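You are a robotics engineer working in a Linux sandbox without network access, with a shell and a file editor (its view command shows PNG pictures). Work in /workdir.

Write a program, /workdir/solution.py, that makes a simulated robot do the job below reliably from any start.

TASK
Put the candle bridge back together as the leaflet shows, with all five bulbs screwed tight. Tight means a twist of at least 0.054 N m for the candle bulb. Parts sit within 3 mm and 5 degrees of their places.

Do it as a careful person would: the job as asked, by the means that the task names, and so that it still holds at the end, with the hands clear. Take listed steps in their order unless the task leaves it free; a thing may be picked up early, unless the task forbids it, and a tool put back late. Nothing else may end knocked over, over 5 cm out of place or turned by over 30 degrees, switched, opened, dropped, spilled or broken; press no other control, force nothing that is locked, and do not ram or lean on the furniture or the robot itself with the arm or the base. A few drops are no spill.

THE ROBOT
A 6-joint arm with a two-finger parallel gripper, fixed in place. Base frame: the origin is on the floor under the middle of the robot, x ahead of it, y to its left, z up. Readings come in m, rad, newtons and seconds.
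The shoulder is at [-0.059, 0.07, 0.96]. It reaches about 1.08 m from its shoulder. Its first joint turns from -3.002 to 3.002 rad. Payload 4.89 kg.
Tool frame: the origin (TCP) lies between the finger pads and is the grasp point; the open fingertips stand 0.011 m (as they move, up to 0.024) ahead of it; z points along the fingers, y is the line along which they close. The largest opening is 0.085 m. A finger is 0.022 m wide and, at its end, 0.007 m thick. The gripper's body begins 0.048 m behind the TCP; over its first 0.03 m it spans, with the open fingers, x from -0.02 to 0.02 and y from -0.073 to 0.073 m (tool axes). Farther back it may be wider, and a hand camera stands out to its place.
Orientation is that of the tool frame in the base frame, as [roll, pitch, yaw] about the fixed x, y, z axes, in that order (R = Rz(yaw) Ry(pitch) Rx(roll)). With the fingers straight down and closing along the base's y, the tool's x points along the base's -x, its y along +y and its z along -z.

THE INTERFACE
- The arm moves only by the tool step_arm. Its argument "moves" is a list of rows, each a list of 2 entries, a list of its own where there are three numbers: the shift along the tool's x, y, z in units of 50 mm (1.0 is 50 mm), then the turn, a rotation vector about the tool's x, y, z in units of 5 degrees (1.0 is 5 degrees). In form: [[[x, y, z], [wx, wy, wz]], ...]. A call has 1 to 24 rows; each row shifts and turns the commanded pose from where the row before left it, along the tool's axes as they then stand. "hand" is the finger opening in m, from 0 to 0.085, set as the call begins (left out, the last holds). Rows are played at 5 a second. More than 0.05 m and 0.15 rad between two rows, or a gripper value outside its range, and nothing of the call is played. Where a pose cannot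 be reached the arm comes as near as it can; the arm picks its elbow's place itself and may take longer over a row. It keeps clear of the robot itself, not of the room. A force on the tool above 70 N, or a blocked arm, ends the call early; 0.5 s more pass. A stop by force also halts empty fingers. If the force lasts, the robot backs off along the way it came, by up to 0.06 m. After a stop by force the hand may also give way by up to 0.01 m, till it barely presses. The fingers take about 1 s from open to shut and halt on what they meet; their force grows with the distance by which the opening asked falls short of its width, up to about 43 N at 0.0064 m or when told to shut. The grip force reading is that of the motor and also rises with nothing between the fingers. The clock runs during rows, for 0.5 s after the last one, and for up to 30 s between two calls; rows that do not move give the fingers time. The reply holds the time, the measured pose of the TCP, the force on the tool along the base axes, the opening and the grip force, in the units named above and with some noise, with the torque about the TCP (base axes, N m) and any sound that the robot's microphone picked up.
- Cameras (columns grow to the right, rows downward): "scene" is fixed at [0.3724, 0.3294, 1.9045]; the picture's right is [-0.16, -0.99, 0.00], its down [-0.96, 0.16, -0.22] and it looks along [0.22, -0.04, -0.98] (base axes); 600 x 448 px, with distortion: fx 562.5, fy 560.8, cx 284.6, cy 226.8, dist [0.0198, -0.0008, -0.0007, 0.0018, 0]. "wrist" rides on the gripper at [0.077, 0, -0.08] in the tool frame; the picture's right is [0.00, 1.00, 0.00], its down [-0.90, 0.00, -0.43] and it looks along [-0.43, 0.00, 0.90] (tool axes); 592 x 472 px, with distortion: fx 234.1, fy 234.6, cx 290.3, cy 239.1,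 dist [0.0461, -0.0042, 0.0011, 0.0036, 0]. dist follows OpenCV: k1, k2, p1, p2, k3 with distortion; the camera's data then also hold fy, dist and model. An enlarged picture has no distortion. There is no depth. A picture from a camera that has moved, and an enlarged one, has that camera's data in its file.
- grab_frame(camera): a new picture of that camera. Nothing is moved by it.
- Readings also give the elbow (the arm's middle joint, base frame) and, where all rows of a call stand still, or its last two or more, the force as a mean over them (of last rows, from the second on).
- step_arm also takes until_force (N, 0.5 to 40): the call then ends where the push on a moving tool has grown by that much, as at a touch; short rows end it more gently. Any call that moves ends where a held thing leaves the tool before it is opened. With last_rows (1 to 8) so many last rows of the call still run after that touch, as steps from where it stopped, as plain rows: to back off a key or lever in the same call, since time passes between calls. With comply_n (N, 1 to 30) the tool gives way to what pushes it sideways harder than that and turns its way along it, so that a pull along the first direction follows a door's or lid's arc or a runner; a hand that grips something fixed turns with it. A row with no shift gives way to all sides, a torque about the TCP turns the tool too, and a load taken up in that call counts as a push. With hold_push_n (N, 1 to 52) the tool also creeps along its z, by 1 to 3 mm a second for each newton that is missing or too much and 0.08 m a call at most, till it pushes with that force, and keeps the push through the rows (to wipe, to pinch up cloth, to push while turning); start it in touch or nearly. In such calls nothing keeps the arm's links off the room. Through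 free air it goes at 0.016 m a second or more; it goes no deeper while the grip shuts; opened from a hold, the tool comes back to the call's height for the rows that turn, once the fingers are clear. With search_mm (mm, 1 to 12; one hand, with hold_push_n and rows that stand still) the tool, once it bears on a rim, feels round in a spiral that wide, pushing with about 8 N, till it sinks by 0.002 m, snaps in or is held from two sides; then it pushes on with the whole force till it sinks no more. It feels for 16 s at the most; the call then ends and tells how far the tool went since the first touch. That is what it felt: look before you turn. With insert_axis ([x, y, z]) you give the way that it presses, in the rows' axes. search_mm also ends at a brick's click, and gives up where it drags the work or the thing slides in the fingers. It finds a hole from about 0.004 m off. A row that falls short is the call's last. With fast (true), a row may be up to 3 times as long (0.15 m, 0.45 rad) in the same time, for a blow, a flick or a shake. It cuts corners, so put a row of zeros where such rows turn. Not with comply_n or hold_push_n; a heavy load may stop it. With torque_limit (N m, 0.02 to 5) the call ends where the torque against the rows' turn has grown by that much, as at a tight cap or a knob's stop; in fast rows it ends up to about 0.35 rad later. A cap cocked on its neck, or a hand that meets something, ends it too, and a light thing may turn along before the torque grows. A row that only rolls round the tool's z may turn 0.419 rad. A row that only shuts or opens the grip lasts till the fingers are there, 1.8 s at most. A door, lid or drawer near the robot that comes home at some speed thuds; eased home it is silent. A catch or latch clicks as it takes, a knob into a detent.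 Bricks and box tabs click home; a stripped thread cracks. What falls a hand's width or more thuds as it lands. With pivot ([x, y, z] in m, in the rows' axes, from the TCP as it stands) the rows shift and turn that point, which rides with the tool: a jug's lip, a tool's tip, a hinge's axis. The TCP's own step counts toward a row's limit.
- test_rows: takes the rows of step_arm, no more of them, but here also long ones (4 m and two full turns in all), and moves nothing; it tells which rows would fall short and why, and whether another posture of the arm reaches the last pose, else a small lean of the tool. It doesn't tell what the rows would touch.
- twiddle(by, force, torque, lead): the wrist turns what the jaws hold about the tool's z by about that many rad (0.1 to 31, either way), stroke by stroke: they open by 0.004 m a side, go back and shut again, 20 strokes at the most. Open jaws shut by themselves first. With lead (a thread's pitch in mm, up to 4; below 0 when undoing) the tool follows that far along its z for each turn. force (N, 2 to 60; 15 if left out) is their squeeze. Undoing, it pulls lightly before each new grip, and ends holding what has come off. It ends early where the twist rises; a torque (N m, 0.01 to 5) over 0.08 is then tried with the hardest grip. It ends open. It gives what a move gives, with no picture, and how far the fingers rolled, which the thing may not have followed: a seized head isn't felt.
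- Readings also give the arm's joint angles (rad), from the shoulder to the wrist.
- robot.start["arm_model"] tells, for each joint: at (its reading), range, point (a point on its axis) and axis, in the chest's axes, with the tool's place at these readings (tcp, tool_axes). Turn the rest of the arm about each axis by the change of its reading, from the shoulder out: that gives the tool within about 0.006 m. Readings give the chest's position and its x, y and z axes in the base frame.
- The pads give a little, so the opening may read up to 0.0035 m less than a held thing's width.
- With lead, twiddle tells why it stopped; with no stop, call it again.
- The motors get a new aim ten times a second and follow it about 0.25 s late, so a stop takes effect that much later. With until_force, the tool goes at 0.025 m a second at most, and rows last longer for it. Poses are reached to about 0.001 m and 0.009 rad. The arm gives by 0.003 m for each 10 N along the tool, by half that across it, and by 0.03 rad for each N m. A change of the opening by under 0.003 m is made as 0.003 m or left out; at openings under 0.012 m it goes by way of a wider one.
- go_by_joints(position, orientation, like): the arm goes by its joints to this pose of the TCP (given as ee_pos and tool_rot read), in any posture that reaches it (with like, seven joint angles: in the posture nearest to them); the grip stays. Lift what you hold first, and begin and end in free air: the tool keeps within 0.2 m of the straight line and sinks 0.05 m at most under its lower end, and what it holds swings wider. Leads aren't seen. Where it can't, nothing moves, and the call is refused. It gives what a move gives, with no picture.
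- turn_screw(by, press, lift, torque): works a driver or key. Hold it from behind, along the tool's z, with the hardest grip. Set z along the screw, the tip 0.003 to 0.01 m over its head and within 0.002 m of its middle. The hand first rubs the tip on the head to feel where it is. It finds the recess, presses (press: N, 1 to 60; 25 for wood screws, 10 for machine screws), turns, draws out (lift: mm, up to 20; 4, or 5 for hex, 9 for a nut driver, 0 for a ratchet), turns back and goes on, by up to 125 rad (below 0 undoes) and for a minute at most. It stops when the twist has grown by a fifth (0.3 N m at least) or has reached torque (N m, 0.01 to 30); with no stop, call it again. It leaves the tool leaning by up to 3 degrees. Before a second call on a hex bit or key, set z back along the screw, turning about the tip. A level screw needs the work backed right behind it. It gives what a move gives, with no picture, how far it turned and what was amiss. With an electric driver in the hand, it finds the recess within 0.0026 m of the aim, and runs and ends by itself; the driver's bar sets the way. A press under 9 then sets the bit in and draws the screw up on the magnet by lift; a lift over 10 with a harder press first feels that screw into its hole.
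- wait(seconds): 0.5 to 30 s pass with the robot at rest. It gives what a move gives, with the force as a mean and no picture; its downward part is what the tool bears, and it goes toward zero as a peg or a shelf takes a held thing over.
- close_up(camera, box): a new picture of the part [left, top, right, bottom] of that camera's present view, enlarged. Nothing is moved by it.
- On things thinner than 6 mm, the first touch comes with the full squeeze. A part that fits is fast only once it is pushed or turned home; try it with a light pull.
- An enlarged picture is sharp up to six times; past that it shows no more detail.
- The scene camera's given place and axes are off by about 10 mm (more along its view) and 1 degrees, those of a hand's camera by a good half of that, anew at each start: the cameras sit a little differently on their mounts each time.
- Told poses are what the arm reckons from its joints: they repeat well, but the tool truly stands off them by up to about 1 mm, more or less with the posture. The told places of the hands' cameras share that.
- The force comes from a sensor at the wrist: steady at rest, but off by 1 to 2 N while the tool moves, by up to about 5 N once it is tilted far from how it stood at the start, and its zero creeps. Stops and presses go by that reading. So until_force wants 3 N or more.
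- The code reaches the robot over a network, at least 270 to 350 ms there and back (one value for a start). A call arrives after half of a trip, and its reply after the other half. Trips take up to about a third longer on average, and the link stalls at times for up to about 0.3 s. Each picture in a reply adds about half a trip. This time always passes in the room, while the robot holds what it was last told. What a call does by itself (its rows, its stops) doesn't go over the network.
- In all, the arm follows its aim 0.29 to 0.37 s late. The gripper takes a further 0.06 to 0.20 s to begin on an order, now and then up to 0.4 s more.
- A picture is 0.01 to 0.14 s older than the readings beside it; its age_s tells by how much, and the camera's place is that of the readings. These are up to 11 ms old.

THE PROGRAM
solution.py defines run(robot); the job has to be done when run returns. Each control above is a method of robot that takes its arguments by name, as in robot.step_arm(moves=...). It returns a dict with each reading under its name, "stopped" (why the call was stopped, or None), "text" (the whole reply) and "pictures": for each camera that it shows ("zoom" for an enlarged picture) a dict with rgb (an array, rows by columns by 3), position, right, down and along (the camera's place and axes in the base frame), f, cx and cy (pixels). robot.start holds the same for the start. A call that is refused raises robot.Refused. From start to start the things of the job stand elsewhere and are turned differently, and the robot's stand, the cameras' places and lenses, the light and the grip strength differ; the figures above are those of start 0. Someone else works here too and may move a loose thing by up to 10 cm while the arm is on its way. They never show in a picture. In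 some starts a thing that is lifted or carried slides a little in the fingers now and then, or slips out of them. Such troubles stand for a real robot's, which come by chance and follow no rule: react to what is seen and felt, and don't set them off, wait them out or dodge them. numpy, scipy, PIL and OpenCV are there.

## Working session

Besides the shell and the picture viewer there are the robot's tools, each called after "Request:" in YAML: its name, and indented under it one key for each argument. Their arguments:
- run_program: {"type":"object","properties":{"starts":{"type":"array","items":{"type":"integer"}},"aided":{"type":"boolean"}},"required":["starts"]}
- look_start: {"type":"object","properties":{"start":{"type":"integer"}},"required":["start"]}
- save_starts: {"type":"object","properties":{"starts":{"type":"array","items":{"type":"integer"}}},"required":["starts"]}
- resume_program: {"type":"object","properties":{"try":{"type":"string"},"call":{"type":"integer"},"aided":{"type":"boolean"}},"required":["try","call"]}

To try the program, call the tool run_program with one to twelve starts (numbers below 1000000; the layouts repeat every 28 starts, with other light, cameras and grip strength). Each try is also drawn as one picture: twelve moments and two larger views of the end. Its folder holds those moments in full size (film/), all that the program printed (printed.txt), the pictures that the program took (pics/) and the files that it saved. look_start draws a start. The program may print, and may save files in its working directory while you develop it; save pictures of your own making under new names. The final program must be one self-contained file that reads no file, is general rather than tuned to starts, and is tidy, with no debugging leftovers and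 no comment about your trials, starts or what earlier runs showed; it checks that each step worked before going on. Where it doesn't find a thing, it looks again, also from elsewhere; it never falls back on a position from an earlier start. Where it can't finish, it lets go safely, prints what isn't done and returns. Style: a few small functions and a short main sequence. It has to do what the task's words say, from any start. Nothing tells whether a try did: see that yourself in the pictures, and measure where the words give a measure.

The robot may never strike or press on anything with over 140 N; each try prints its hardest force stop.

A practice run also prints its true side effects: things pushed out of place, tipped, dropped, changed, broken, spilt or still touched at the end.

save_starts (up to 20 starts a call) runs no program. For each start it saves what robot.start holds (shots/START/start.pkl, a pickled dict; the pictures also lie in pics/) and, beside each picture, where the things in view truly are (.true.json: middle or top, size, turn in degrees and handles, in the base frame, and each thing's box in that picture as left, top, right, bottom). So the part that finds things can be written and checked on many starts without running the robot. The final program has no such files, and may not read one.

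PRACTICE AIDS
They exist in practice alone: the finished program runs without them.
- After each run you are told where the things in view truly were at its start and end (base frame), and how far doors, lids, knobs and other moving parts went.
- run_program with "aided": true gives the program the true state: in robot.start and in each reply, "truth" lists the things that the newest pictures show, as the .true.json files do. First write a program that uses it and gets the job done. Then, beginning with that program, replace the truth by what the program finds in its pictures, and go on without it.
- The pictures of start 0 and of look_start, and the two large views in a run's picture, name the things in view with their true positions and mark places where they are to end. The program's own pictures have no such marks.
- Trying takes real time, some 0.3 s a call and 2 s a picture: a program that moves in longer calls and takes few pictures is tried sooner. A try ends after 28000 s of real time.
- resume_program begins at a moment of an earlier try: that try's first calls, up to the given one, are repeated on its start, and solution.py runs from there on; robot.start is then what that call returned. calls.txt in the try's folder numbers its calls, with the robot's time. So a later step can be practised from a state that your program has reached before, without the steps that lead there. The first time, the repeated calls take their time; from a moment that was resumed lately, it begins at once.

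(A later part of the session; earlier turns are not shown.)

```bash
cd /workdir && cat src/80_job.py
```

```text
# ---------------------------------------------------------------- knowing the table

TABLE_HEIGHT_GUESS = 0.74


def box_corners(middle, half):
    return middle + lattice((-1, 1), repeat=3) * half


def table_grey(views, aim):
    """The colour in which the camera shows the bare table."""
    around = aim + 0.35 * np.sqrt(RANDOM.random((3000, 1))) * heading(RANDOM.uniform(0, 2 * np.pi, 3000))
    colours = np.vstack([sample(view.smooth * view.free[..., None], view.project(around)[0]) for view in views])
    colours = colours[colours.min(1) > 5]
    tint = np.ptp(np.log(colours), axis=1)
    return np.median(colours[tint < np.median(tint)], 0)


class Workplace:
    """The arm together with what it knows of the table, and its ways of finding that out."""

    def __init__(self, robot):
        self.arm = Arm(robot)
        self.bridge = self.table = self.leaflet = self.held = None
        self.boards, self.furniture, self.loose, self.filled = [], [], [], []
        self.grip = np.eye(4)

    def seated(self, bridge, but=None):
        return [Thing(seat.shape, seat.frame(bridge)) for seat in self.filled if seat != but]

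    @property
    def solids(self):
        return [self.bridge, *self.boards, self.leaflet, *self.seated(self.bridge)]

    @property
    def fixed(self):
        return self.solids + self.furniture

    @property
    def things(self):
        return self.fixed + self.loose

    def travel(self, goal, opening=None):
        """Go to a posture on a clear way."""
        arm = self.arm
        load = self.held and carry(inverse(self.grip), self.held.hull)
        rows = route(arm.joints, goal, max(arm.opening, opening or 0), self.things, load)
        stopped = arm.follow(tool_at(rows), **({} if opening is None else {'hand': opening}))
        if stopped:
            raise Trouble(stopped)

    def view_of(self, points, frame_points, distance, slant, earlier=(), novelty=0.0, subject=None):
        """Go to a good viewpoint for some points (of a subject) and take a picture that holds the frame points."""
        screens = without(self.things, subject)
        for joints in viewpoints(self.arm, points, distance, slant * DEG, self.things, screens, earlier, novelty)[:4]:
            try:
                self.travel(joints, WIDE_OPEN)
            except Trouble:
                continue
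            return self.arm.look(frame_points)
        raise Trouble('no viewpoint can be reached')

    def overview(self, aim, turned):
        """Three wide views from high over a place."""
        arm = self.arm
        bearing = np.arctan2(*(aim - SHOULDER)[1::-1]) + turned
        ahead, left = heading(bearing), heading(bearing + np.pi / 2)
        middle = (SHOULDER + ahead * np.clip(length((aim - SHOULDER)[:2]) - 0.06, 0.4, 0.62)) * [1, 1, 0]
        height = aim[2] + 0.45
        arm.move(shifted(arm.tool, (height - arm.tool[2, 3]) * UP), 0.04, hand=WIDE_OPEN)
        views = []
        for side in np.array([1, 0, -1]) * np.copysign(0.27, (arm.tool[:3, 3] - middle) @ left):
            goal = joints_for(pose(middle + side * left + height * UP, axes_from(-UP, -ahead)))
            if np.isfinite(goal[0]):
                arm.follow(tool_at(joint_line(arm.joints, goal)))
                views.append(arm.look())
        return views

    def find_fixtures(self):
        """Find bridge, boards and leaflet in wide views of the place that the room's camera is aimed at."""
        scene, views = self.arm.robot.start['pictures']['scene'], []
        eye, along = np.array(scene['position']), np.array(scene['along'])
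        aim = eye + along * (TABLE_HEIGHT_GUESS - eye[2]) / along[2]
        for turned in 0, 0.5, -0.5:
            views += self.overview(aim, turned)
            self.arm.calibration.grey = table_grey(views, aim)
            try:
                self.bridge = find_large(BRIDGE, pose(aim[2] * UP), views, [])
                refine(self.bridge, views, [], on_table(10 * MM, 3 * DEG, 10 * MM), (4, 3, 2, 2), MOUNT_SPREAD)
                self.boards = name_boards(find_slabs(views, self.bridge), views, [self.bridge])
                leaning = pose(self.bridge.pose[2, 3] * UP, turn(X * LEAFLET_SLOPE))
                self.leaflet = find_large(LEAFLET, leaning, views, [self.bridge, *self.boards])
                return views
            except Trouble as trouble:
                print(f'looking again: {trouble}')
        raise Trouble('the work place was not recognised')

    def locate_table(self):
        """The valve rack is fixed to the table, with its left side towards the bridge."""
        rack = self.boards[2]
        if carry(inverse(rack.pose), self.bridge.middle)[0] > 0:
            rack.pose = rack.pose @ pose(axes=turn(np.pi * UP))
        frame = rack.pose @ TABLE_FROM_RACK
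        frame[2, 3] = self.bridge.pose[2, 3]
        self.table = Thing(TABLE, frame)
        self.furniture = [self.table, Thing(SURROUNDINGS, frame)]

    def bridge_views(self, distances_and_slants):
        """Views of the whole bridge from different sides, with the hand turned differently."""
        marks, views = carry(self.bridge.pose, BRIDGE_MARKS) + 25 * MM * UP, []
        outline = self.bridge.hull + 0.1 * (self.bridge.hull - self.bridge.middle)
        for distance, slant in distances_and_slants:
            views.append(self.view_of(marks, outline, distance, slant, views, 1.0))
        return views

    def table_views(self, columns=3, rows=2, distance=0.42, slant=5):
        """Views that cover the table's working part, patch by patch."""
        views, half = [], np.array([0.5 / columns + 0.025, 0.25 / rows + 0.035, 0.02])
        for column in range(columns):
            for row in range(rows)[::-1 if column % 2 else 1]:
                middle = np.array([0.02 + (column + 0.5) / columns, 0.01 + 0.5 * (row + 0.5) / rows, 0.03])
                patch = carry(self.table.pose, box_corners(middle, half))
                earlier = views[-1:] if slant > 20 else ()
                views.append(self.view_of((patch + patch.mean(0)) / 2, patch, distance, slant, earlier))
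        return views

    def get_bearings(self):
        """Find the large things, calibrate the camera on the bridge, measure them again and find the parts."""
        wide = self.find_fixtures()
        self.locate_table()
        before = self.bridge.pose
        close = self.bridge_views([(0.33, 10), (0.28, 40), (0.4, 40), (0.28, 40), (0.33, 25), (0.28, 40)])
        calibrate(self.bridge, close, [self.leaflet])
        for thing in *self.boards, self.leaflet, *self.furniture:
            thing.pose = self.bridge.pose @ inverse(before) @ thing.pose
        settle(self.leaflet, wide + close, [self.bridge])
        views = self.table_views()
        self.boards = name_boards([board.pose for board in self.boards], views, [self.bridge, self.leaflet])
        self.locate_table()
        self.loose = find_parts(close + views, self.table, self.solids, self.on_the_table)

    def on_the_table(self, points):
        """Tells which points lie on the table's working part, and not under the leaning leaflet."""
        local, by_leaflet = (carry(inverse(thing.pose), points) for thing in (self.table, self.leaflet))
        sheltered = (np.abs(by_leaflet[..., 0]) < LEAFLET.high[0] + 10 * MM) & (by_leaflet[..., 2] < 0)
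        return np.all((local > [0, -0.015, -0.01]) & (local < [1.1, 0.66, 0.25]), -1) & ~sheltered

    def survey(self, thorough):
        """Find everything anew; a thorough survey looks more closely, and from the sides."""
        views = self.table_views(4, 3, 0.3, 25) if thorough else self.table_views()
        screens = [self.leaflet, *self.boards]
        if refine(self.bridge, views, self.solids, on_table(2 * MM, 0.5 * DEG), (2, 1.5, 1)) < 0.5:
            self.bridge = find_large(BRIDGE, pose(self.table.pose[2, 3] * UP), views, screens[:1])
            self.bridge.pose[2, 3] = self.table.pose[2, 3]
        for thing in screens:
            if refine(thing, views, self.solids, on_table(2 * MM, 0.5 * DEG), (2, 1.5, 1)) < 0.4:
                settle(thing, views, self.solids)
        views += self.bridge_views([(0.3, 35), (0.3, 35)])
        self.loose = find_parts(views, self.table, self.solids, self.on_the_table, thorough)
        NOTE('survey', thorough, self.loose)

    def inspect(self, part):
        """Look at a part from two sides and find anew what lies around it; returns the part as it is now."""
        middle, views = part.middle, []
        for slant in 20, 35:
            frame_points = box_corners(middle, np.array([0.07, 0.07, 0.03]))
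            views.append(self.view_of(part.hull[::5], frame_points, 0.25, slant, views, subject=part))
        for thing in self.bridge, *self.boards:
            refine(thing, views, self.things, on_table(1 * MM, 0.2 * DEG), (2, 1, 0.7))

        def near(points):
            return self.on_the_table(points) & (length((points - middle)[..., :2]) < 70 * MM)

        before = [old for old in self.loose if old is part or near(old.middle)]
        rest = without(self.loose, *before)
        raised = middle[2] > self.table.pose[2, 3] + 22 * MM
        on_bridge = raised and self.bridge.distance(part.hull, 5 * MM).min() < 3 * MM
        found = find_parts(views, self.table, self.solids + rest, near, on_bridge)
        unseen = [old for old in before if not plainly_gone(old, views)
                  and all(length(new.middle - old.middle) > 20 * MM for new in found if new.shape is old.shape)]
        if part in unseen and fit_part(part, views, self.things, free_pose(2 * MM, 3 * DEG)) > 0.7:
            found.append(part)
        self.loose = rest + found + without(unseen, part)
        NOTE('inspect', part, found, unseen)
        alike = [new for new in found if new.shape is part.shape]
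        if not alike:
            raise Trouble(f'the {part.shape.name} is not where it was')
        return min(alike, key=lambda new: length(new.middle - middle))

    def measure_grip(self):
        """See how the held part sits in the fingers."""
        part = Thing(self.held, self.arm.tool @ inverse(self.grip))
        outline = part.middle + 1.3 * (part.hull - part.middle)
        view = self.arm.look(np.vstack([outline, box_corners(part.middle, 15 * MM)]))
        view.mask(hand_boxes(self.arm.opening)[:4], 0.5 * MM)
        merit, seen = fit_in_hand(part, view)
        NOTE('held', seen, merit, (seen.middle - part.middle) @ view.tool[:3, :3] / MM, angle(seen.axis, part.axis) / DEG)
        if merit < 0.45:
            raise Trouble(f'the {part.shape.name} is not seen in the fingers')
        self.grip = inverse(seen.pose) @ view.tool

    def bridge_in(self, view):
        """Follow the bridge if it has slid. Returns it as it seems to stand from the posture of this view."""
        play, fits = free_pose(0.7 * MM, 0.15 * DEG), []
        in_hand = [Thing(self.held, view.tool @ inverse(self.grip))] if self.held else []
        for reach in 0.5, 2, 5:
            bridge = Thing(BRIDGE, self.bridge.pose)
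            screens = self.seated(bridge) + self.loose + in_hand
            align(bridge, [view], screens, on_table(reach * MM, 0.2 * reach * DEG) + play / 2)
            fits.append((refine(bridge, [view], screens, play, (1.5, 1, 0.7, 0.7)) - 0.02 * reach, bridge))
            if fits[-1][0] > 0.72:
                break
        support, bridge = max(fits, key=lambda fit: fit[0])
        NOTE('slid', np.array([fit[0] for fit in fits]), (bridge.middle - self.bridge.middle) / MM)
        if support < 0.35:
            raise Astray('the bridge is not where it was')
        place = self.bridge.pose[:3, 3] + (bridge.middle - self.bridge.middle) * [1, 1, 0]
        self.bridge.pose = pose(place, axes_from(UP, bridge.pose[:3, 0]))
        NOTE('bridge', bridge)
        return bridge

    def surroundings(self, seat):
        """Corners of the space around a seat that a picture of it should hold."""
        return box_corners(seat.frame(self.bridge, min(seat.depth, 30) * MM)[:3, 3], np.array([0.06, 0.06, 0.05]))

    def height_in(self, seat, view, bridge):
        """How far over its home a view shows the part in a seat; None if it shows none."""
        screens, search = [bridge, *self.seated(bridge, seat), *self.loose], ColourSearch(seat.shape, [view])
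        spread, fits = np.diag([0.4 * MM, 0.4 * MM, 2 * MM, 1.5 * DEG, 1.5 * DEG, 0]), []
        for height in np.arange(0, seat.depth - 1, 5) * MM:
            part = Thing(seat.shape, seat.frame(bridge, seat.depth * MM - height))
            fits.append((fit_part(part, [view], screens, spread) + 0.2 * search.share(part), part))
            if fits[-1][0] > 0.8:
                break
        support, part = max(fits, key=lambda fit: fit[0])
        off = part.pose[:3, 3] - seat.frame(bridge)[:3, 3]
        NOTE('sits', part, support, off / MM, angle(part.axis, bridge.axis) / DEG)
        like_socket = seat.shape is BULB and angle(view.eye - part.middle, UP) < 20 * DEG
        return off[2] if support > 0.55 and length(off[:2]) < 2.5 * MM and not like_socket else None


# ---------------------------------------------------------------- the job

SCREW_HEIGHT, SET_IN, THREAD_PITCH = 32 * MM, 5 * MM, 1.8
TWIST = 0.13
HOME = 2.8 * MM


class Job(Workplace):
    """Handling of the parts."""

    def __init__(self, robot):
        super().__init__(robot)
        self.failed, self.dragged, self.finished = [], [], []

    # ---- choosing what to take

    def grasp_for_seat(self, part, seat):
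        others = without(self.things, part)
        return plan_grasp(part, others, True, lambda grip, width: release_on_seat(
            seat, self.bridge, grip, width, others, self.arm.tool)[1], self.failed)

    def grasp_to_move(self, part):
        others, places = without(self.things, part), free_places(part.shape, self.table, self.things)
        return plan_grasp(part, others, False, lambda grip, width: release_aside(
            part.shape, *places, grip, width, others, self.arm.tool)[1], self.failed)

    def drag_for(self, part):
        plan = {RING: plan_hook, SLEEVE: plan_roll, BULB: plan_roll}.get(part.shape)
        tried = sum(length(middle - part.middle) < 2 * MM for middle in self.dragged)
        return plan and tried < 2 and plan(part, self.table, self.solids, without(self.loose, part), self.fixed)

    def sweep_for(self, part):
        return plan_sweep(part, self.table, self.solids, without(self.loose, part), self.fixed)

    def failures_at(self, part):
        return sum(length(tool[:3, 3] - part.middle) < 50 * MM for tool in self.failed)

    def crowding(self, part):
        """Grows as other things come near a part, and with the grasps that failed there."""
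        upper_half = part.hull[part.hull[:, 2] > part.middle[2]]
        room = distance_to(without(self.things, part, self.table), upper_half, 40 * MM).min()
        return self.failures_at(part) - room / (50 * MM)

    def easiest(self, seat):
        """The loose part that seems easiest to take for a seat."""
< truncated lines 288-309 >
...ething heavy hangs on it, set it down again."""
        start = self.arm.tool
        stuck = self.descend(start, way, [1.5, 3, 6, 10, 15], 15) or self.arm.force[2] < unloaded[2] - 2
        NOTE('free', stuck, self.arm.force - unloaded)
        if stuck:
            self.descend(start, way, [0], 10)
        return not stuck

    def pick(self, part, grasp):
        """Take a part and lift it clear."""
        arm, tool = self.arm, grasp.frame @ grasp.grip
        way = way_up(tool)
        self.failed.append(tool)
        self.travel(joints_for(shifted(tool, LIFT * way)), grasp.opening)
        seen = Thing(part.shape, grasp.frame)
        view = arm.look(seen.middle + 1.5 * (seen.hull - seen.middle))
        support = fit_part(seen, [view], without(self.things, part), on_table(2 * MM, 3 * DEG * length(part.axis[:2])))
        NOTE('pre', seen, support, (seen.middle - part.middle) / MM)
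        if support < 0.4:
            raise Trouble(f'the {part.shape.name} is not where it was')
        tool, unloaded = seen.pose @ grasp.grip, arm.force
        self.descend(tool, way, [65, 45, 25, 12, 8, 5, 2.5, 0], 8)
        short = length(arm.tool[:3, 3] - tool[:3, 3])
        if short < 3 * MM:
            arm.set_opening(0)
        NOTE('grip', short / MM, arm.opening / MM, grasp.width / MM, arm.force)
        grip = inverse(seen.pose) @ arm.tool
        got = short < 3 * MM and -4.5 * MM < arm.opening - grasp.width < 2.5 * MM
        if not (got and self.comes_free(way, unloaded)):
            arm.set_opening(grasp.opening)
            self.rise(LIFT - short, way)
            raise Trouble(f'the fingers did not get hold of the {part.shape.name}')
        self.loose.remove(part)
        self.held, self.grip = part.shape, grip
        self.rise(LIFT - 15 * MM, way)
        self.check_hold()
        self.failed.pop()

    def check_hold(self):
        if self.arm.opening < 3 * MM:
            name, self.held = self.held.name, None
            raise Astray(f'the {name} has slipped out of the fingers')

    def let_go(self, rise):
        self.check_hold()
        self.arm.set_opening(self.arm.opening + LET_GO)
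        self.held = None
        self.rise(rise)

    def put_aside(self):
        """Lay the held part down at a free spot of the table."""
        arm, shape = self.arm, self.held
        places = free_places(shape, self.table, self.things)
        frame, _ = release_aside(shape, *places, self.grip, arm.opening, self.things, arm.tool)
        if frame is None:
            raise Trouble(f'there is no place to lay the {shape.name} down')
        tool = frame @ self.grip
        self.travel(joints_for(shifted(tool, LIFT * UP)))
        self.descend(tool, UP, [55, 30, 15, 10, 7, 5, 2.5, 0], 5)
        NOTE('aside', Thing(shape, frame), (arm.tool - tool)[:3, 3] / MM, arm.force)
        self.let_go(LIFT)
        self.loose.append(Thing(shape, frame))

    def drag(self, part, start, stroke, shift):
        """Press lightly on a part with the shut fingers, and draw or roll it to where it can be taken."""
        arm = self.arm
        self.dragged.append(part.middle)
        self.travel(joints_for(shifted(start, LIFT * UP)), 0)
        touched = self.descend(start, UP, [55, 30, 12, 5, 2.5, *np.arange(1, -4, -0.7)], 4)
        height = (arm.tool - start)[2, 3]
        NOTE('touch', part, touched, height / MM, arm.force, shift / MM, tilt(start) / DEG)
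        if touched and height < 4 * MM:
            pressed = shifted(start, (height - 0.9 * MM) * UP)
            arm.move(pressed)
            NOTE('pressed', arm.force)
            arm.move(shifted(pressed, stroke), 0.002, until_force=15)
            NOTE('drag', (arm.tool - start)[:3, 3] / MM, stroke / MM, arm.force)
            part.pose = shifted(part.pose, shift * length((arm.tool - start)[:2, 3]) / length(stroke))
        self.descend(arm.tool, UP, [1, 2, 4], 15)
        self.rise(LIFT)

    def sweep(self, start, stroke):
        """Push a part out of a tight place with the shut fingers, and see where it has gone."""
        arm = self.arm
        self.failed.append(start)
        self.travel(joints_for(shifted(start, LIFT * UP)), 0)
        if not self.descend(start, UP, [55, 30, 15, 8, 4, 0], 6):
            arm.move(shifted(start, stroke), 0.003, until_force=8)
        NOTE('sweep', (arm.tool - start)[:3, 3] / MM, stroke / MM, arm.force)
        arm.move(shifted(arm.tool, -min(3 * MM, length((arm.tool - start)[:2, 3])) * unit(stroke)))
        self.rise(LIFT)
        self.survey(thorough=False)

    def bring_into_open(self, part):
        """Lay a part that cannot be seated from where it lies elsewhere; or push it there; or clear its neighbour."""
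        neighbours = sorted(without(self.loose, part), key=lambda other: length(other.middle - part.middle))
        for thing in [part] + [other for other in neighbours if length(other.middle - part.middle) < 90 * MM]:
            grasp = self.failures_at(thing) % 4 < 3 and self.grasp_to_move(thing)
            if grasp:
                NOTE('plan', grasp)
                self.pick(thing, grasp)
                return self.put_aside()
            if drag := self.drag_for(thing):
                return self.drag(thing, *drag)
            if sweep := self.sweep_for(thing):
                return self.sweep(*sweep)
        self.failed.append(part.pose)
        raise Astray(f'the {part.shape.name} cannot be got at')

    # ---- seating parts

    def hover(self, seat):
        """Hold the part over its seat. Returns the bridge as seen from there, and the pose to bring the part to."""
        arm, bridge = self.arm, self.bridge
        for round_ in range(5):
            frame, _ = release_on_seat(seat, bridge, self.grip, arm.opening, self.things, arm.tool)
            if frame is None:
                raise Trouble(f'the {seat.shape.name} cannot be seated as it is held')
            above = pose(seat.frame(bridge, -HOVER)[:3, 3], frame[:3, :3]) @ self.grip
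            there = length(turn_between(arm.tool, above)) < 12 * DEG and length((above - arm.tool)[:3, 3]) < 15 * MM
            if round_ and there:
                return bridge, frame
            self.travel(joints_for(above))
            self.check_hold()
            self.measure_grip()
            bridge = self.bridge_in(arm.look(self.surroundings(seat)))
        raise Trouble(f'the {seat.shape.name} keeps shifting in the fingers')

    def lower(self, seat, bridge, frame):
        """Lower the held part towards a pose in its seat, feeling round if it meets the rim; tells if it went in."""
        arm, up, unloaded = self.arm, bridge.axis, self.arm.force
        entry = pose(seat.frame(bridge, 0)[:3, 3], frame[:3, :3]) @ self.grip
        depth = length(frame[:3, 3] - seat.frame(bridge, 0)[:3, 3]) / MM + (3 if seat.shape is BULB else 0)
        touched = self.descend(entry, up, [12, 7, 4.5, 2.2, 0, *np.linspace(-2.2, -depth, int(depth / 5) + 2)], 6)
        at_touch = (entry - arm.tool)[:3, 3] @ up
        NOTE('insert', touched, at_touch / MM, depth, (arm.tool - entry)[:2, 3] / MM, arm.force)
        self.check_hold()
        found = touched and -4 * MM < at_touch < 3 * MM and arm.feel(-up)
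        sunk = (entry - arm.tool)[:3, 3] @ up
        NOTE('sunk', found, sunk / MM, (arm.tool - entry)[:2, 3] / MM, arm.force)
        self.check_hold()
        if seat.shape is BULB:  # it stops on the thread; beside the socket it would sink deeper
            went_in = touched and (found or sunk > 3 * MM) and max(sunk, sunk - at_touch) < 7.5 * MM
        else:
            went_in = sunk > 7 * MM
        if went_in or not self.comes_free(up, unloaded):
            return True
        self.rise(HOVER + sunk - 15 * MM)
        return False

    def insert(self, seat):
        """Bring the held part into its seat and let go of it."""
        if not any(self.lower(seat, *self.hover(seat)) for _ in range(3)):
            raise Trouble(f'the {seat.shape.name} does not go in')
        self.let_go(seat.depth * MM + RETREAT)
        self.filled.append(seat)

    def height_at(self, seat, expected=0.0):
        """How far over its home a part stands in a seat, or None. Looks from other sides if that is unexpected."""
        views, heights = [self.arm.look(self.surroundings(seat))], []
        while True:
            heights.append(self.height_in(seat, views[-1], self.bridge_in(views[-1])))
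            if heights[-1] is not None and abs(heights[-1] - expected) < HOME:
                return heights[-1]
            if len(views) == 3:
                seen = [height for height in heights if height is not None]
                return np.median(seen) if len(seen) > 1 else None
            part = Thing(seat.shape, seat.frame(self.bridge))
            views.append(self.view_of(part.hull[::5] + 5 * MM * UP, self.surroundings(seat), 0.22, 45, views))

    def check_seat(self, seat, expected=0.0):
        height = self.height_at(seat, expected)
        if height is None:
            self.filled.remove(seat)
            raise Astray(f'the {seat.shape.name} is not in its seat')
        return height

    def look_around(self, seat, thorough):
        """Find everything anew after a mishap, by which a part may even have fallen into the seat."""
        self.survey(thorough)
        if seat not in self.filled and self.height_at(seat) is not None:
            self.filled.append(seat)
            home = Thing(seat.shape, seat.frame(self.bridge)).middle
            self.loose = [part for part in self.loose
                          if part.shape is not seat.shape or length((part.middle - home)[:2]) > 5 * MM]

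    def turn_tight(self):
        """Turn the bulb between the fingers until it has resisted the twist twice running; tells if it did."""
        stops = 0
        for _ in range(6):
            reply = self.arm.do('twiddle', by=25, force=15, torque=TWIST, lead=THREAD_PITCH)
            NOTE('twiddle', reply['stopped'], reply['fingers rolled'], self.arm.tool[2, 3] / MM)
            if reply['stopped'] and 'twist' not in reply['stopped'] and 'too hard' not in reply['stopped']:
                return False
            stops = stops + 1 if reply['stopped'] else 0
            if stops == 2:
                return True
        return False

    def screw(self, seat):
        """Take the bulb that stands in its socket from above and turn it tight."""
        arm = self.arm
        tools = seat.frame(self.bridge, -SCREW_HEIGHT) @ spins(24) @ pose(axes=turn(np.pi * Y))
        tool = tools[np.argmin(strain(tools) + effort(arm.joints, np.nan_to_num(joints_for(tools))))]
        self.travel(joints_for(shifted(tool, RETREAT * UP)), 30 * MM)
        tool[:3, 3] = seat.frame(self.bridge_in(arm.look(self.surroundings(seat))), -SCREW_HEIGHT)[:3, 3]
        tight = not self.descend(tool, UP, [40, 25, 12, 4, 0], 8) and self.turn_tight()
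        arm.set_opening(30 * MM)
        self.rise(RETREAT)
        if self.check_seat(seat) > HOME or not tight:
            raise Trouble('the bulb is not tight yet')
        self.finished.append(seat)

    def work_on(self, seat):
        """Take one step towards having a seat finished."""
        if seat not in self.filled:
            part = self.inspect(self.easiest(seat))
        elif seat.shape is BULB:
            self.check_seat(seat, seat.depth * MM - SET_IN)
            return self.screw(seat)
        elif (height := self.check_seat(seat)) < HOME:
            return self.finished.append(seat)
        else:
            print(f'{seat}: it is not home and is put in anew')
            part = Thing(seat.shape, shifted(seat.frame(self.bridge), height * UP))
            self.filled.remove(seat)
            self.loose.append(part)
        grasp = self.failures_at(part) % 4 < 2 and self.grasp_for_seat(part, seat)
        if not grasp:
            return self.bring_into_open(part)
        NOTE('plan', grasp)
        self.pick(part, grasp)
        self.insert(seat)

    def free_hand(self):
        """Get back to an empty hand in free air."""
        if room_on_way(self.arm.joints[None], self.arm.opening, self.things)[0] < 0.8 * TRAVEL_ROOM or self.held:
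            self.rise(LIFT)
        if self.held:
            self.check_hold()
            self.put_aside()

    def finish(self, seat):
        """Work on a seat until it is finished; after a trouble, free the hand, and look around for what is astray."""
        trouble, surveys = None, 0
        for _ in range(24):
            if seat in self.finished or surveys > 4:
                break
            try:
                if trouble:
                    self.free_hand()
                if isinstance(trouble, Astray):
                    surveys += 1
                    self.look_around(seat, thorough=surveys > 1)
                trouble = None
                self.work_on(seat)
            except Trouble as new:
                print(f'{seat}: {new}')
                trouble = new
        if seat not in self.finished:
            raise Trouble(f'giving up on the {seat}')

    def look_over(self):
        """Step back and look at the parts that stand free; those that do not seem home no longer count as finished."""
        views = self.bridge_views([(0.3, 40), (0.3, 40)])
        bridges = [self.bridge_in(view) for view in views]
        for seat in [seat for seat in self.finished if seat.shape not in (RING, SLEEVE)]:
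            heights = [self.height_in(seat, *pair) for pair in zip(views, bridges)]
            if not any(height is not None and abs(height) < HOME for height in heights):
                self.finished.remove(seat)

    def stand_back(self):
        """End with an empty hand in free air; a part that cannot be laid aside is set down where it is."""
        try:
            if self.table:
                self.free_hand()
        except Trouble:
            if self.held:
                self.arm.move(shifted(self.arm.tool, -0.4 * UP), 0.01, until_force=5)
                self.arm.set_opening(self.arm.opening + LET_GO)
            self.arm.move(shifted(self.arm.tool, LIFT * UP), until_force=20)


def attempt(step, times=3):
    """Do a step, and do it again if it meets with trouble."""
    for left in reversed(range(times)):
        try:
            return step()
        except Trouble as trouble:
            if not left:
                raise
            print(f'trying again: {trouble}')


def assemble(job):
    """Fill the seats in the leaflet's order, look the work over, and mend what is not home."""
    attempt(job.get_bearings)
    for seat in SEATS:
        job.finish(seat)
    attempt(job.look_over)
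    for seat in SEATS:
        job.finish(seat)


def run(robot):
    job = Job(robot)
    for stage in assemble, Job.stand_back:
        try:
            stage(job)
        except Trouble as trouble:
            print(trouble)
    undone = [str(seat) for seat in SEATS if seat not in job.finished]
    print('not done: ' + ', '.join(undone) if undone else 'the candle bridge is together and its bulbs are tight')
```

```bash
cd /workdir && grep -n "def feel" -A22 src/30_arm.py; ls runs/055_start1017 runs/055_start1017/pics | head -40; ls runs | wc -l; cat tools/final.sh tools/build.sh
```

```text
204:    def feel(self, way):
205-        """Press the held part along a way and feel round in a spiral; tells if it sank in or is held from two sides."""
206-        reply = self.do('step_arm', moves=[STILL], hold_push_n=6, search_mm=4,
207-                        insert_axis=(way @ self.tool[:3, :3]).tolist())
208-        NOTE('felt', reply['stopped'])
209-        return 'it sank' in (reply['stopped'] or '')
210-
211-    def look(self, points=None):
212-        """An enlarged picture of the wrist camera that holds the given points, or else the whole of its view."""
213-        size = np.array(self.lens['rgb'].shape[1::-1])
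214-        low, high, distance = np.zeros(2), size, 0.5
215-        if points is not None:
216-            local = carry(inverse(self.tool @ self.camera_on_tool @ self.calibration.correction), points)
217-            flat = np.clip(local[:, :2] / np.maximum(local[:, 2:], 0.01), -1.3, 1.3)
218-            pixels = flat * (1 + self.lens['dist'][0] * dot(flat, flat))[:, None] * self.lens['f']
219-            pixels = np.clip(pixels + [self.lens['cx'], self.lens['cy']], 0, size)
220-            half = size / 2 * np.clip((np.ptp(pixels, axis=0) / size).max(), 1 / 6, 1)
221-            middle = np.clip((pixels.min(0) + pixels.max(0)) / 2, half, size - half)
222-            low, high, distance = middle - half, middle + half, max(local[:, 2].mean(), 0.1)
223-        picture = self.ask('close_up', camera='wrist', box=[int(edge) for edge in (*low, *high)])['pictures']['zoom']
224-        told = pose(self.told[:3, 3], camera_pose(picture)[:3, :3] @ self.camera_on_tool[:3, :3].T)
225-        picture = dict(picture, position=carry(told, self.camera_on_tool[:3, 3]))
226-        return View(self.calibration, picture, told, self.opening, distance)
runs/055_start1017:
calls.txt
film
film.png
pics
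printed.txt
solution.py

runs/055_start1017/pics:
303_zoom.json
303_zoom.png
304_wrist.json
304_wrist.png
305_scene.json
305_scene.png
175
#!/bin/bash
cd /workdir; python3 - <<'P'
import glob
s='\n'.join(open(f).read() for f in sorted(glob.glob('src/*.py')))
s=''.join(l for l in s.splitlines(True) if not l.lstrip().startswith('NOTE('))
assert 'NOTE' not in s
compile(s,'solution.py','exec'); open('solution.py','w').write(s)
P
#!/bin/bash
cd /workdir; python3 - "$@" <<'P'
import glob,sys
s='\n'.join(open(f).read() for f in sorted(glob.glob('src/*.py')))
for f in sys.argv[1:]: s+='\n'+open(f).read()
compile(s,'solution.py','exec'); open('solution.py','w').write(s)
P
```

```bash
cd /workdir && for d in runs/03[5-9]_* runs/04*_* runs/050_* runs/053_*; do f=$(ls $d/notes.txt 2>/dev/null); [ -n "$f" ] && grep -H -E "^.{0,12}(insert|sunk|felt|feel)" $f; done | head -30; grep -l "insert" runs/*/notes.txt 2>/dev/null | wc -l
```

```text
runs/035_start17/notes.txt:v6 c25 insert None 63.06 64.00 (0.13 0.60) (0.60 1.20 2.60)
runs/036_start58/notes.txt:v19 c47 insert None 63.61 64.00 (0.21 0.59) (0.00 0.10 2.10)
runs/036_start58/notes.txt:v25 c64 insert None 63.10 64.00 (0.07 0.10) (-0.30 -0.20 2.40)
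runs/036_start58/notes.txt:v31 c81 insert None 63.29 64.00 (0.01 0.52) (-1.90 -3.20 1.60)
runs/036_start58/notes.txt:v37 c99 insert None 63.33 64.00 (0.28 -0.30) (-1.10 -0.10 2.30)
runs/036_start58/notes.txt:v56 c146 insert stopped in row 21: FORCE 63.38 64.00 (-0.21 -0.15) (0.10 0.30 -0.60)
runs/036_start58/notes.txt:v62 c163 insert None 58.89 60.00 (0.22 -0.41) (0.70 -0.40 0.10)
runs/036_start58/notes.txt:v68 c181 insert None 58.50 60.00 (-0.42 -0.43) (-0.40 0.10 4.20)
runs/036_start58/notes.txt:v74 c199 insert None 59.25 60.00 (0.06 -0.12) (0.40 -0.40 -0.70)
runs/036_start58/notes.txt:v80 c216 insert None 59.07 60.00 (0.25 -0.29) (-0.20 0.00 0.80)
runs/036_start58/notes.txt:v86 c234 insert None 59.46 60.00 (-0.02 -0.51) (-0.50 -0.20 1.60)
runs/036_start58/notes.txt:v92 c252 insert stopped in row 9: FORCE 4.03 8.00 (-0.18 -0.33) (-0.40 -0.20 1.50)
runs/036_start58/notes.txt:v100 c278 insert stopped in row 7: FORCE -2.29 8.00 (-0.24 -0.15) (0.20 -2.10 0.50)
runs/036_start58/notes.txt:v100 c279 feel stopped in row 1: it sank and bears again, or is held from two sides 2.81 (3.26 -2.15) (0.20 -2.40 0.00)
runs/036_start58/notes.txt:v102 c284 insert stopped in row 7: FORCE -2.45 8.00 (0.07 -0.27) (-0.40 -1.40 0.80)
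runs/036_start58/notes.txt:v102 c285 feel stopped in row 1: it sank and bears again, or is held from two sides 2.65 (3.77 -1.77) (0.80 -1.80 -0.30)
runs/036_start58/notes.txt:v104 c290 insert stopped in row 7: FORCE -2.27 8.00 (0.37 -0.38) (0.00 -2.30 0.90)
runs/036_start58/notes.txt:v104 c291 feel stopped in row 1: it sank and bears again, or is held from two sides 2.93 (1.47 -3.78) (3.00 -1.00 -0.60)
runs/036_start58/notes.txt:v121 c334 insert None 9.50 8.00 (-2.13 -1.31) (-1.60 4.20 2.60)
runs/036_start73/notes.txt:v19 c47 insert None 63.59 64.00 (-0.12 0.49) (-0.40 -0.30 3.20)
runs/036_start73/notes.txt:v27 c67 insert stopped in row 21: FORCE 63.57 64.00 (0.13 -0.16) (0.30 -1.10 0.90)
runs/036_start73/notes.txt:v33 c84 insert None 62.94 64.00 (0.34 -0.67) (-1.30 -1.10 4.20)
runs/036_start73/notes.txt:v41 c107 insert stopped in row 20: FORCE 59.77 64.00 (0.38 -0.31) (2.40 -2.30 0.60)
runs/036_start73/notes.txt:v49 c135 insert None 60.55 60.00 (0.96 -0.17) (0.40 -2.80 1.20)
runs/036_start73/notes.txt:v55 c153 insert None 59.41 60.00 (0.00 -0.59) (-0.60 2.30 2.50)
runs/036_start73/notes.txt:v61 c170 insert None 58.92 60.00 (-0.18 0.02) (-0.40 -0.80 2.20)
runs/036_start73/notes.txt:v67 c187 insert None 59.55 60.00 (-0.37 -0.16) (-0.60 -1.00 0.90)
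runs/036_start73/notes.txt:v73 c204 insert None 59.48 60.00 (-0.39 0.54) (-1.40 -0.80 2.70)
runs/036_start73/notes.txt:v79 c221 insert None 59.62 60.00 (-0.27 0.01) (-0.80 -0.80 1.20)
runs/036_start73/notes.txt:v88 c252 insert stopped in row 10: FORCE 4.52 8.00 (0.20 0.78) (1.00 -2.40 1.50)
70
```

```bash
cd /workdir && for d in runs/04*_* runs/050_* runs/053_*; do f=$d/notes.txt; [ -f $f ] && grep -H -B1 -A3 " felt " $f | cut -c1-220; done | head -120; echo; grep -h "search_mm" runs/05[12]_*/calls.txt | wc -l; grep -H "search_mm" runs/05[12]_*/calls.txt | cut -c1-260
```

```text
runs/041_start108/notes.txt-v111 c340 insert stopped in row 9: FORCE 3.32 8.00 (0.06 -0.16) (-2.10 0.40 2.00)
runs/041_start108/notes.txt:v111 c341 felt None
runs/041_start108/notes.txt-v111 c341 feel False 3.92 (-4.04 -2.26) (3.80 4.10 8.50)
runs/041_start108/notes.txt-v112 c344 slid (0.75) (-2.40 -0.99 0.33)
runs/041_start108/notes.txt-v112 c344 bridge <bridge [664 340 823] t0>
runs/041_start58/notes.txt-v79 c221 insert stopped in row 9: FORCE 1.51 8.00 (-0.09 -0.01) (-0.60 -0.10 1.60)
runs/041_start58/notes.txt:v79 c222 felt stopped in row 1: it sank and bears again, or is held from two sides
runs/041_start58/notes.txt-v79 c222 feel True 4.42 (-2.68 -0.11) (-0.10 -0.90 1.60)
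runs/041_start58/notes.txt-v80 c225 slid (0.92) (-0.96 0.20 -0.51)
runs/041_start58/notes.txt-v80 c225 bridge <bridge [690 178 824] t0>
--
runs/041_start58/notes.txt-v87 c248 insert stopped in row 9: FORCE 2.10 8.00 (-0.54 -0.43) (-0.50 -2.00 0.60)
runs/041_start58/notes.txt:v87 c249 felt stopped in row 1: it sank and bears again, or is held from two sides
runs/041_start58/notes.txt-v87 c249 feel True 4.47 (-0.17 -3.23) (-0.70 -2.30 -0.50)
runs/041_start58/notes.txt-v88 c252 slid (0.93) (0.01 -2.49 -0.40)
runs/041_start58/notes.txt-v88 c252 bridge <bridge [690 175 824] t0>
runs/041_start89/notes.txt-v137 c423 insert stopped in row 9: FORCE 3.33 8.00 (-0.27 -0.11) (-2.00 -0.70 3.70)
runs/041_start89/notes.txt:v137 c424 felt stopped in row 1: it sank and bears again, or is held from two sides
runs/041_start89/notes.txt-v137 c424 feel True 3.43 (-0.57 -0.51) (-1.50 -1.10 2.90)
runs/041_start89/notes.txt-v138 c427 slid (0.66 0.62 0.57) (-0.27 -0.61 -0.03)
runs/041_start89/notes.txt-v138 c427 bridge <bridge [694 259 823] t0>
runs/041_start97/notes.txt-v154 c463 insert stopped in row 8: FORCE 1.41 12.00 (0.51 -0.07) (-1.30 -2.60 1.50)
runs/041_start97/notes.txt:v154 c464 felt stopped in row 1: it sank and bears again, or is held from two sides
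runs/041_start97/notes.txt-v154 c464 feel True 11.59 (1.71 1.03) (-1.30 -2.80 1.60)
runs/041_start97/notes.txt-v155 c467 slid (0.77) (-0.19 -0.02 0.82)
runs/041_start97/notes.txt-v155 c467 bridge <bridge [715 245 824] t0>
runs/042_start107/notes.txt-v75 c207 insert stopped in row 8: FORCE 0.10 60.00 (-0.29 0.35) (0.20 0.30 1.10)
runs/042_start107/notes.txt:v75 c208 felt None
runs/042_start107/notes.txt-v75 c208 feel False 59.58 (-0.84 0.30) (1.00 0.70 9.90)
runs/042_start107/notes.txt-v76 c211 slid (0.93) (-0.00 0.12 0.10)
runs/042_start107/notes.txt-v76 c211 bridge <bridge [512 277 823] t0>
--
runs/042_start107/notes.txt-v147 c442 insert stopped in row 9: FORCE 1.16 8.00 (-0.81 0.14) (-0.80 0.30 -1.00)
runs/042_start107/notes.txt:v147 c443 felt stopped in row 1: it sank and bears again, or is held from two sides
runs/042_start107/notes.txt-v147 c443 feel True 10.86 (-1.42 -0.46) (0.10 2.00 0.60)
runs/042_start107/notes.txt-v148 c446 slid (0.84) (0.19 0.39 0.21)
runs/042_start107/notes.txt-v148 c446 bridge <bridge [511 278 823] t0>
--
runs/042_start107/notes.txt-v153 c462 insert stopped in row 8: FORCE 1.34 12.00 (-0.25 0.42) (-1.30 0.20 1.10)
runs/042_start107/notes.txt:v153 c463 felt stopped in row 1: it sank and bears again, or is held from two sides
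runs/042_start107/notes.txt-v153 c463 feel True 12.34 (-0.06 0.02) (-0.90 0.00 1.10)
runs/042_start107/notes.txt-v154 c466 slid (0.69 0.66 0.61) (0.04 -0.16 0.04)
runs/042_start107/notes.txt-v154 c466 bridge <bridge [511 277 823] t0>
runs/042_start110/notes.txt-v49 c126 insert stopped in row 7: FORCE -0.45 54.00 (-0.30 -0.05) (-0.60 0.50 -1.30)
runs/042_start110/notes.txt:v49 c127 felt stopped in row 1: it sank and bears again, or is held from two sides
runs/042_start110/notes.txt-v49 c127 feel True 56.38 (-1.59 -2.55) (-0.80 -0.30 -0.20)
runs/042_start110/notes.txt-v50 c130 slid (0.86) (-0.14 -0.23 0.09)
runs/042_start110/notes.txt-v50 c130 bridge <bridge [605 130 823] t0>
runs/042_start111/notes.txt-v137 c436 insert stopped in row 9: FORCE 1.42 12.00 (0.65 0.16) (-0.20 -0.20 -1.80)
runs/042_start111/notes.txt:v137 c437 felt stopped in row 1: it sank and bears again, or is held from two sides
runs/042_start111/notes.txt-v137 c437 feel True 11.82 (0.94 -0.24) (-2.70 0.30 0.00)
runs/042_start111/notes.txt-v138 c440 slid (0.81) (-0.03 -0.30 0.51)
runs/042_start111/notes.txt-v138 c440 bridge <bridge [654 280 823] t0>
runs/042_start96/notes.txt-v105 c292 insert stopped in row 9: FORCE 1.69 8.00 (-0.57 -0.07) (-0.70 0.70 -1.10)
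runs/042_start96/notes.txt:v105 c293 felt stopped in row 1: it sank and bears again, or is held from two sides
runs/042_start96/notes.txt-v105 c293 feel True 4.18 (-2.27 0.53) (-1.30 -0.20 -1.60)
runs/042_start96/notes.txt-v106 c296 slid (0.84) (-0.23 -0.80 0.88)
runs/042_start96/notes.txt-v106 c296 bridge <bridge [660 182 824] t0>
runs/049_start206/notes.txt-v114 c304 insert stopped in row 9: FORCE 1.55 8.00 (0.05 0.01) (0.00 -0.40 -1.10)
runs/049_start206/notes.txt:v114 c305 felt None
runs/049_start206/notes.txt-v114 c305 feel False 4.17 (-6.65 -3.49) (5.00 -5.40 6.10)
runs/049_start206/notes.txt-v115 c308 slid (0.72) (-5.22 -4.30 0.05)
runs/049_start206/notes.txt-v115 c308 bridge <bridge [603 174 823] t0>
--
runs/049_start206/notes.txt-v174 c509 insert stopped in row 7: FORCE 0.51 12.00 (0.85 0.29) (0.00 -0.20 0.60)
runs/049_start206/notes.txt:v174 c510 felt stopped in row 1: it sank and bears again, or is held from two sides
runs/049_start206/notes.txt-v174 c510 feel True 12.30 (0.36 -1.01) (0.50 -0.10 0.20)
runs/049_start206/notes.txt-v175 c513 slid (0.77) (0.36 -0.19 -0.66)
runs/049_start206/notes.txt-v175 c513 bridge <bridge [602 175 822] t0>
runs/049_start223/notes.txt-v140 c441 insert stopped in row 9: FORCE 1.37 12.00 (0.70 -0.22) (-0.90 0.80 2.70)
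runs/049_start223/notes.txt:v140 c442 felt stopped in row 1: it sank and bears again, or is held from two sides
runs/049_start223/notes.txt-v140 c442 feel True 11.95 (1.90 0.28) (-0.70 1.10 4.00)
runs/049_start223/notes.txt-v141 c445 slid (0.86) (1.11 -0.38 0.61)
runs/049_start223/notes.txt-v141 c445 bridge <bridge [656 279 823] t0>
--
runs/049_start223/notes.txt-v146 c459 insert stopped in row 9: FORCE 1.85 12.00 (1.02 0.20) (-0.40 0.50 2.10)
runs/049_start223/notes.txt:v146 c460 felt stopped in row 1: it sank and bears again, or is held from two sides
runs/049_start223/notes.txt-v146 c460 feel True 12.34 (0.72 -1.80) (0.10 0.20 2.50)
runs/049_start223/notes.txt-v147 c463 slid (0.71 0.68 0.58) (0.37 -1.45 0.05)
runs/049_start223/notes.txt-v147 c463 bridge <bridge [656 278 822] t0>
runs/049_start224/notes.txt-v148 c447 insert stopped in row 8: FORCE 0.81 12.00 (-0.00 -0.17) (-0.20 0.30 0.10)
runs/049_start224/notes.txt:v148 c448 felt stopped in row 1: it sank and bears again, or is held from two sides
runs/049_start224/notes.txt-v148 c448 feel True 12.92 (-1.60 -2.27) (0.20 0.20 0.60)
runs/049_start224/notes.txt-v149 c451 slid (0.67 0.66 0.59) (0.30 0.13 0.22)
runs/049_start224/notes.txt-v149 c451 bridge <bridge [727 239 823] t0>
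runs/049_start227/notes.txt-v128 c386 insert stopped in row 8: FORCE 1.49 12.00 (-0.23 -0.12) (2.70 -1.80 -0.50)
runs/049_start227/notes.txt:v128 c387 felt stopped in row 1: it sank and bears again, or is held from two sides
runs/049_start227/notes.txt-v128 c387 feel True 11.99 (1.27 -0.12) (3.70 -2.40 0.70)
runs/049_start227/notes.txt-v129 c390 slid (0.76) (-0.03 0.15 0.47)
runs/049_start227/notes.txt-v129 c390 bridge <bridge [670 206 824] t0>
runs/049_start260/notes.txt-v109 c321 insert stopped in row 9: FORCE 2.17 8.00 (-0.48 0.04) (3.00 1.40 5.00)
runs/049_start260/notes.txt:v109 c322 felt stopped in row 1: it sank and bears again, or is held from two sides
runs/049_start260/notes.txt-v109 c322 feel True 4.47 (-0.38 0.54) (2.70 1.40 5.90)
runs/049_start260/notes.txt-v110 c325 slid (0.86) (-0.06 -0.86 0.27)
runs/049_start260/notes.txt-v110 c325 bridge <bridge [594 314 823] t0>
runs/049_start267/notes.txt-v76 c212 insert stopped in row 8: FORCE -0.30 60.00 (0.33 -0.33) (-0.50 1.50 2.40)
runs/049_start267/notes.txt:v76 c213 felt stopped in row 1: it sank and bears again, or is held from two sides
runs/049_start267/notes.txt-v76 c213 feel True 59.50 (-1.98 0.47) (-0.50 1.40 2.20)
runs/049_start267/notes.txt-v77 c216 slid (0.89) (-0.19 0.12 -0.19)
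runs/049_start267/notes.txt-v77 c216 bridge <bridge [655 229 823] t0>
--
runs/049_start267/notes.txt-v143 c439 insert stopped in row 8: FORCE 1.32 12.00 (0.49 -0.49) (-0.20 0.70 -0.20)
runs/049_start267/notes.txt:v143 c440 felt stopped in row 1: it sank and bears again, or is held from two sides
runs/049_start267/notes.txt-v143 c440 feel True 13.01 (3.39 -1.99) (-0.70 -1.90 1.20)
runs/049_start267/notes.txt-v144 c443 slid (0.71 0.69 0.62) (0.12 -1.53 -0.38)
runs/049_start267/notes.txt-v144 c443 bridge <bridge [656 227 822] t0>
runs/049_start277/notes.txt-v88 c248 insert stopped in row 8: FORCE 1.58 8.00 (0.17 0.00) (-0.50 -0.70 2.70)
runs/049_start277/notes.txt:v88 c249 felt stopped in row 1: it sank and bears again, or is held from two sides
runs/049_start277/notes.txt-v88 c249 feel True 4.08 (-0.23 -1.70) (-3.50 -3.10 2.80)
runs/049_start277/notes.txt-v89 c252 slid (0.83) (0.12 -1.29 0.30)
runs/049_start277/notes.txt-v89 c252 bridge <bridge [555 279 823] t0>
runs/049_start289/notes.txt-v106 c297 insert stopped in row 8: FORCE 1.55 8.00 (0.73 -0.19) (3.60 -1.10 4.20)
runs/049_start289/notes.txt:v106 c298 felt stopped in row 1: it sank and bears again, or is held from two sides
runs/049_start289/notes.txt-v106 c298 feel True 3.86 (-1.37 -2.19) (1.40 -1.50 3.50)
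runs/049_start289/notes.txt-v107 c301 slid (0.88) (0.07 -0.47 0.28)
runs/049_start289/notes.txt-v107 c301 bridge <bridge [606 279 823] t0>
--
runs/049_start289/notes.txt-v147 c450 insert stopped in row 9: FORCE 0.92 8.00 (0.04 -0.07) (-1.50 -0.70 -0.50)
runs/049_start289/notes.txt:v147 c451 felt None
runs/049_start289/notes.txt-v147 c451 feel False 12.06 (-4.66 -1.26) (5.80 -7.70 7.80)

0
```

```bash
cd /workdir && cat runs/054_start1017/printed.txt | cut -c1-900; echo ------; cat runs/055_start1017/printed.txt | cut -c1-900; ls runs/054_start1017/pics; cat /tmp/seq.py
```

```text
t: 813.1
ee_pos: [0.6394, 0.1196, 0.8684]
tool_rot: [3.131, 1.063, -1.412]
ft_force: [-0.4, 0.7, -0.4]
ft_torque: [0.01, 0.01, 0.03]
gripper_width: 0.0152
grip_force: 36.1
joint angles: [-0.361, 0.595, 0.0, 1.695, 1.553, 0.717, -2.443]
elbow: [0.285, -0.078, 1.3121]
joints allow a turn about the tool's z of: [5.411, -0.524]
chest position: [0.0002, 0.0, 0.9599]
chest axes: [[1.0, 0.0, 0.0001], [0.0, 1.0, 0.0], [-0.0001, 0.0, 1.0]]
stopped in row 8: the force on the tool changed by as much as was asked; the commanded pose now lies on the row's line, as far along as the tool got
[('candle bulb', {'name': 'candle bulb', 'centre': [0.702, 0.18, 0.748], 'size': [0.015, 0.015, 0.05], 'yaw': -129.0, 'tilt': 90, 'foot_top_z': [0.74, 0.755]}), ('candle bulb', {'name': 'candle bulb', 'centre': [0.635, 0.42, 0.864], 'size': [0.015, 0.015, 0.05], 'yaw': 91.0, 'tilt': 0, 'foot_top_z': [0.839, 0.889]})]
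[{'name': 'candle bridge', 'centre': [0.605, 0.28, 0.821], 'size': [0.35, 0.116, 0.163], 'yaw': -90.0, 'tilt': 0, 'foot_top_z': [0.74, 0.903]}, {'name': 'candle bulb', 'centre': [0.702, 0.18, 0.748], 'size': [0.015, 0.015, 0.05], 'yaw': -129.0, 'tilt': 90, 'foot_top_z': [0.74, 0.755]}, {'name': 'candle bulb', 'centre': [0.635, 0.42, 0.864], 'size': [0.015, 0.015, 0.05], 'yaw': 91.0, 'tilt': 0, 'foot_top_z': [0.839, 0.889]}]
------
t: 831.2
ee_pos: [0.6402, 0.1205, 0.8662]
tool_rot: [3.123, 1.077, -1.391]
ft_force: [-4.6, -9.1, 7.2]
mean force: [-0.65, 0.25, 4.98]
ft_torque: [0.04, 0.16, 0.2]
gripper_width: 0.0152
grip_force: 36.1
joint angles: [-0.354, 0.618, 0.0, 1.663, 1.504, 0.728, -2.48]
elbow: [0.2931, -0.0792, 1.3062]
joints allow a turn about the tool's z of: [5.411, -0.524]
the tool went since the first touch: [0.0008, 0.0013, 0.0005]
chest position: [-0.0, -0.0003, 0.9599]
chest axes: [[1.0, 0.0, 0.0003], [0.0, 1.0, 0.0003], [-0.0003, -0.0003, 1.0]]
[('candle bulb', {'name': 'candle bulb', 'centre': [0.702, 0.18, 0.748], 'size': [0.015, 0.015, 0.05], 'yaw': -129.0, 'tilt': 90, 'foot_top_z': [0.74, 0.755]}), ('candle bulb', {'name': 'candle bulb', 'centre': [0.637, 0.421, 0.865], 'size': [0.015, 0.015, 0.05], 'yaw': 91.0, 'tilt': 2, 'foot_top_z': [0.839, 0.89]})]
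[{'name': 'candle bridge', 'centre': [0.605, 0.281, 0.823], 'size': [0.35, 0.116, 0.163], 'yaw': -90.0, 'tilt': 2, 'foot_top_z': [0.74, 0.907]}, {'name': 'candle bulb', 'centre': [0.702, 0.18, 0.748], 'size': [0.015, 0.015, 0.05], 'yaw': -129.0, 'tilt': 90, 'foot_top_z': [0.74, 0.755]}, {'name': 'candle bulb', 'centre': [0.637, 0.421, 0.865], 'size': [0.015, 0.015, 0.05], 'yaw': 91.0, 'tilt': 2, 'foot_top_z': [0.839, 0.89]}]
302_zoom.json
302_zoom.png
303_wrist.json
303_wrist.png
304_scene.json
304_scene.png
import cv2,glob,os,sys,numpy as np
d=sys.argv[1]; idx=eval(sys.argv[2]); cols=int(sys.argv[3])
F=sorted(glob.glob(f'/workdir/runs/{d}/pics/*_zoom.png'),key=lambda f:int(os.path.basename(f).split('_')[0])); ims=[]
for i in idx:
    im=cv2.resize(cv2.imread(F[i]),(330,264),interpolation=cv2.INTER_AREA); cv2.putText(im,str(i),(4,16),0,0.55,(0,255,255),2); ims.append(im)
while len(ims)%cols: ims.append(0*ims[0])
cv2.imwrite(sys.argv[4],np.vstack([np.hstack(ims[i:i+cols]) for i in range(0,len(ims),cols)]))
```

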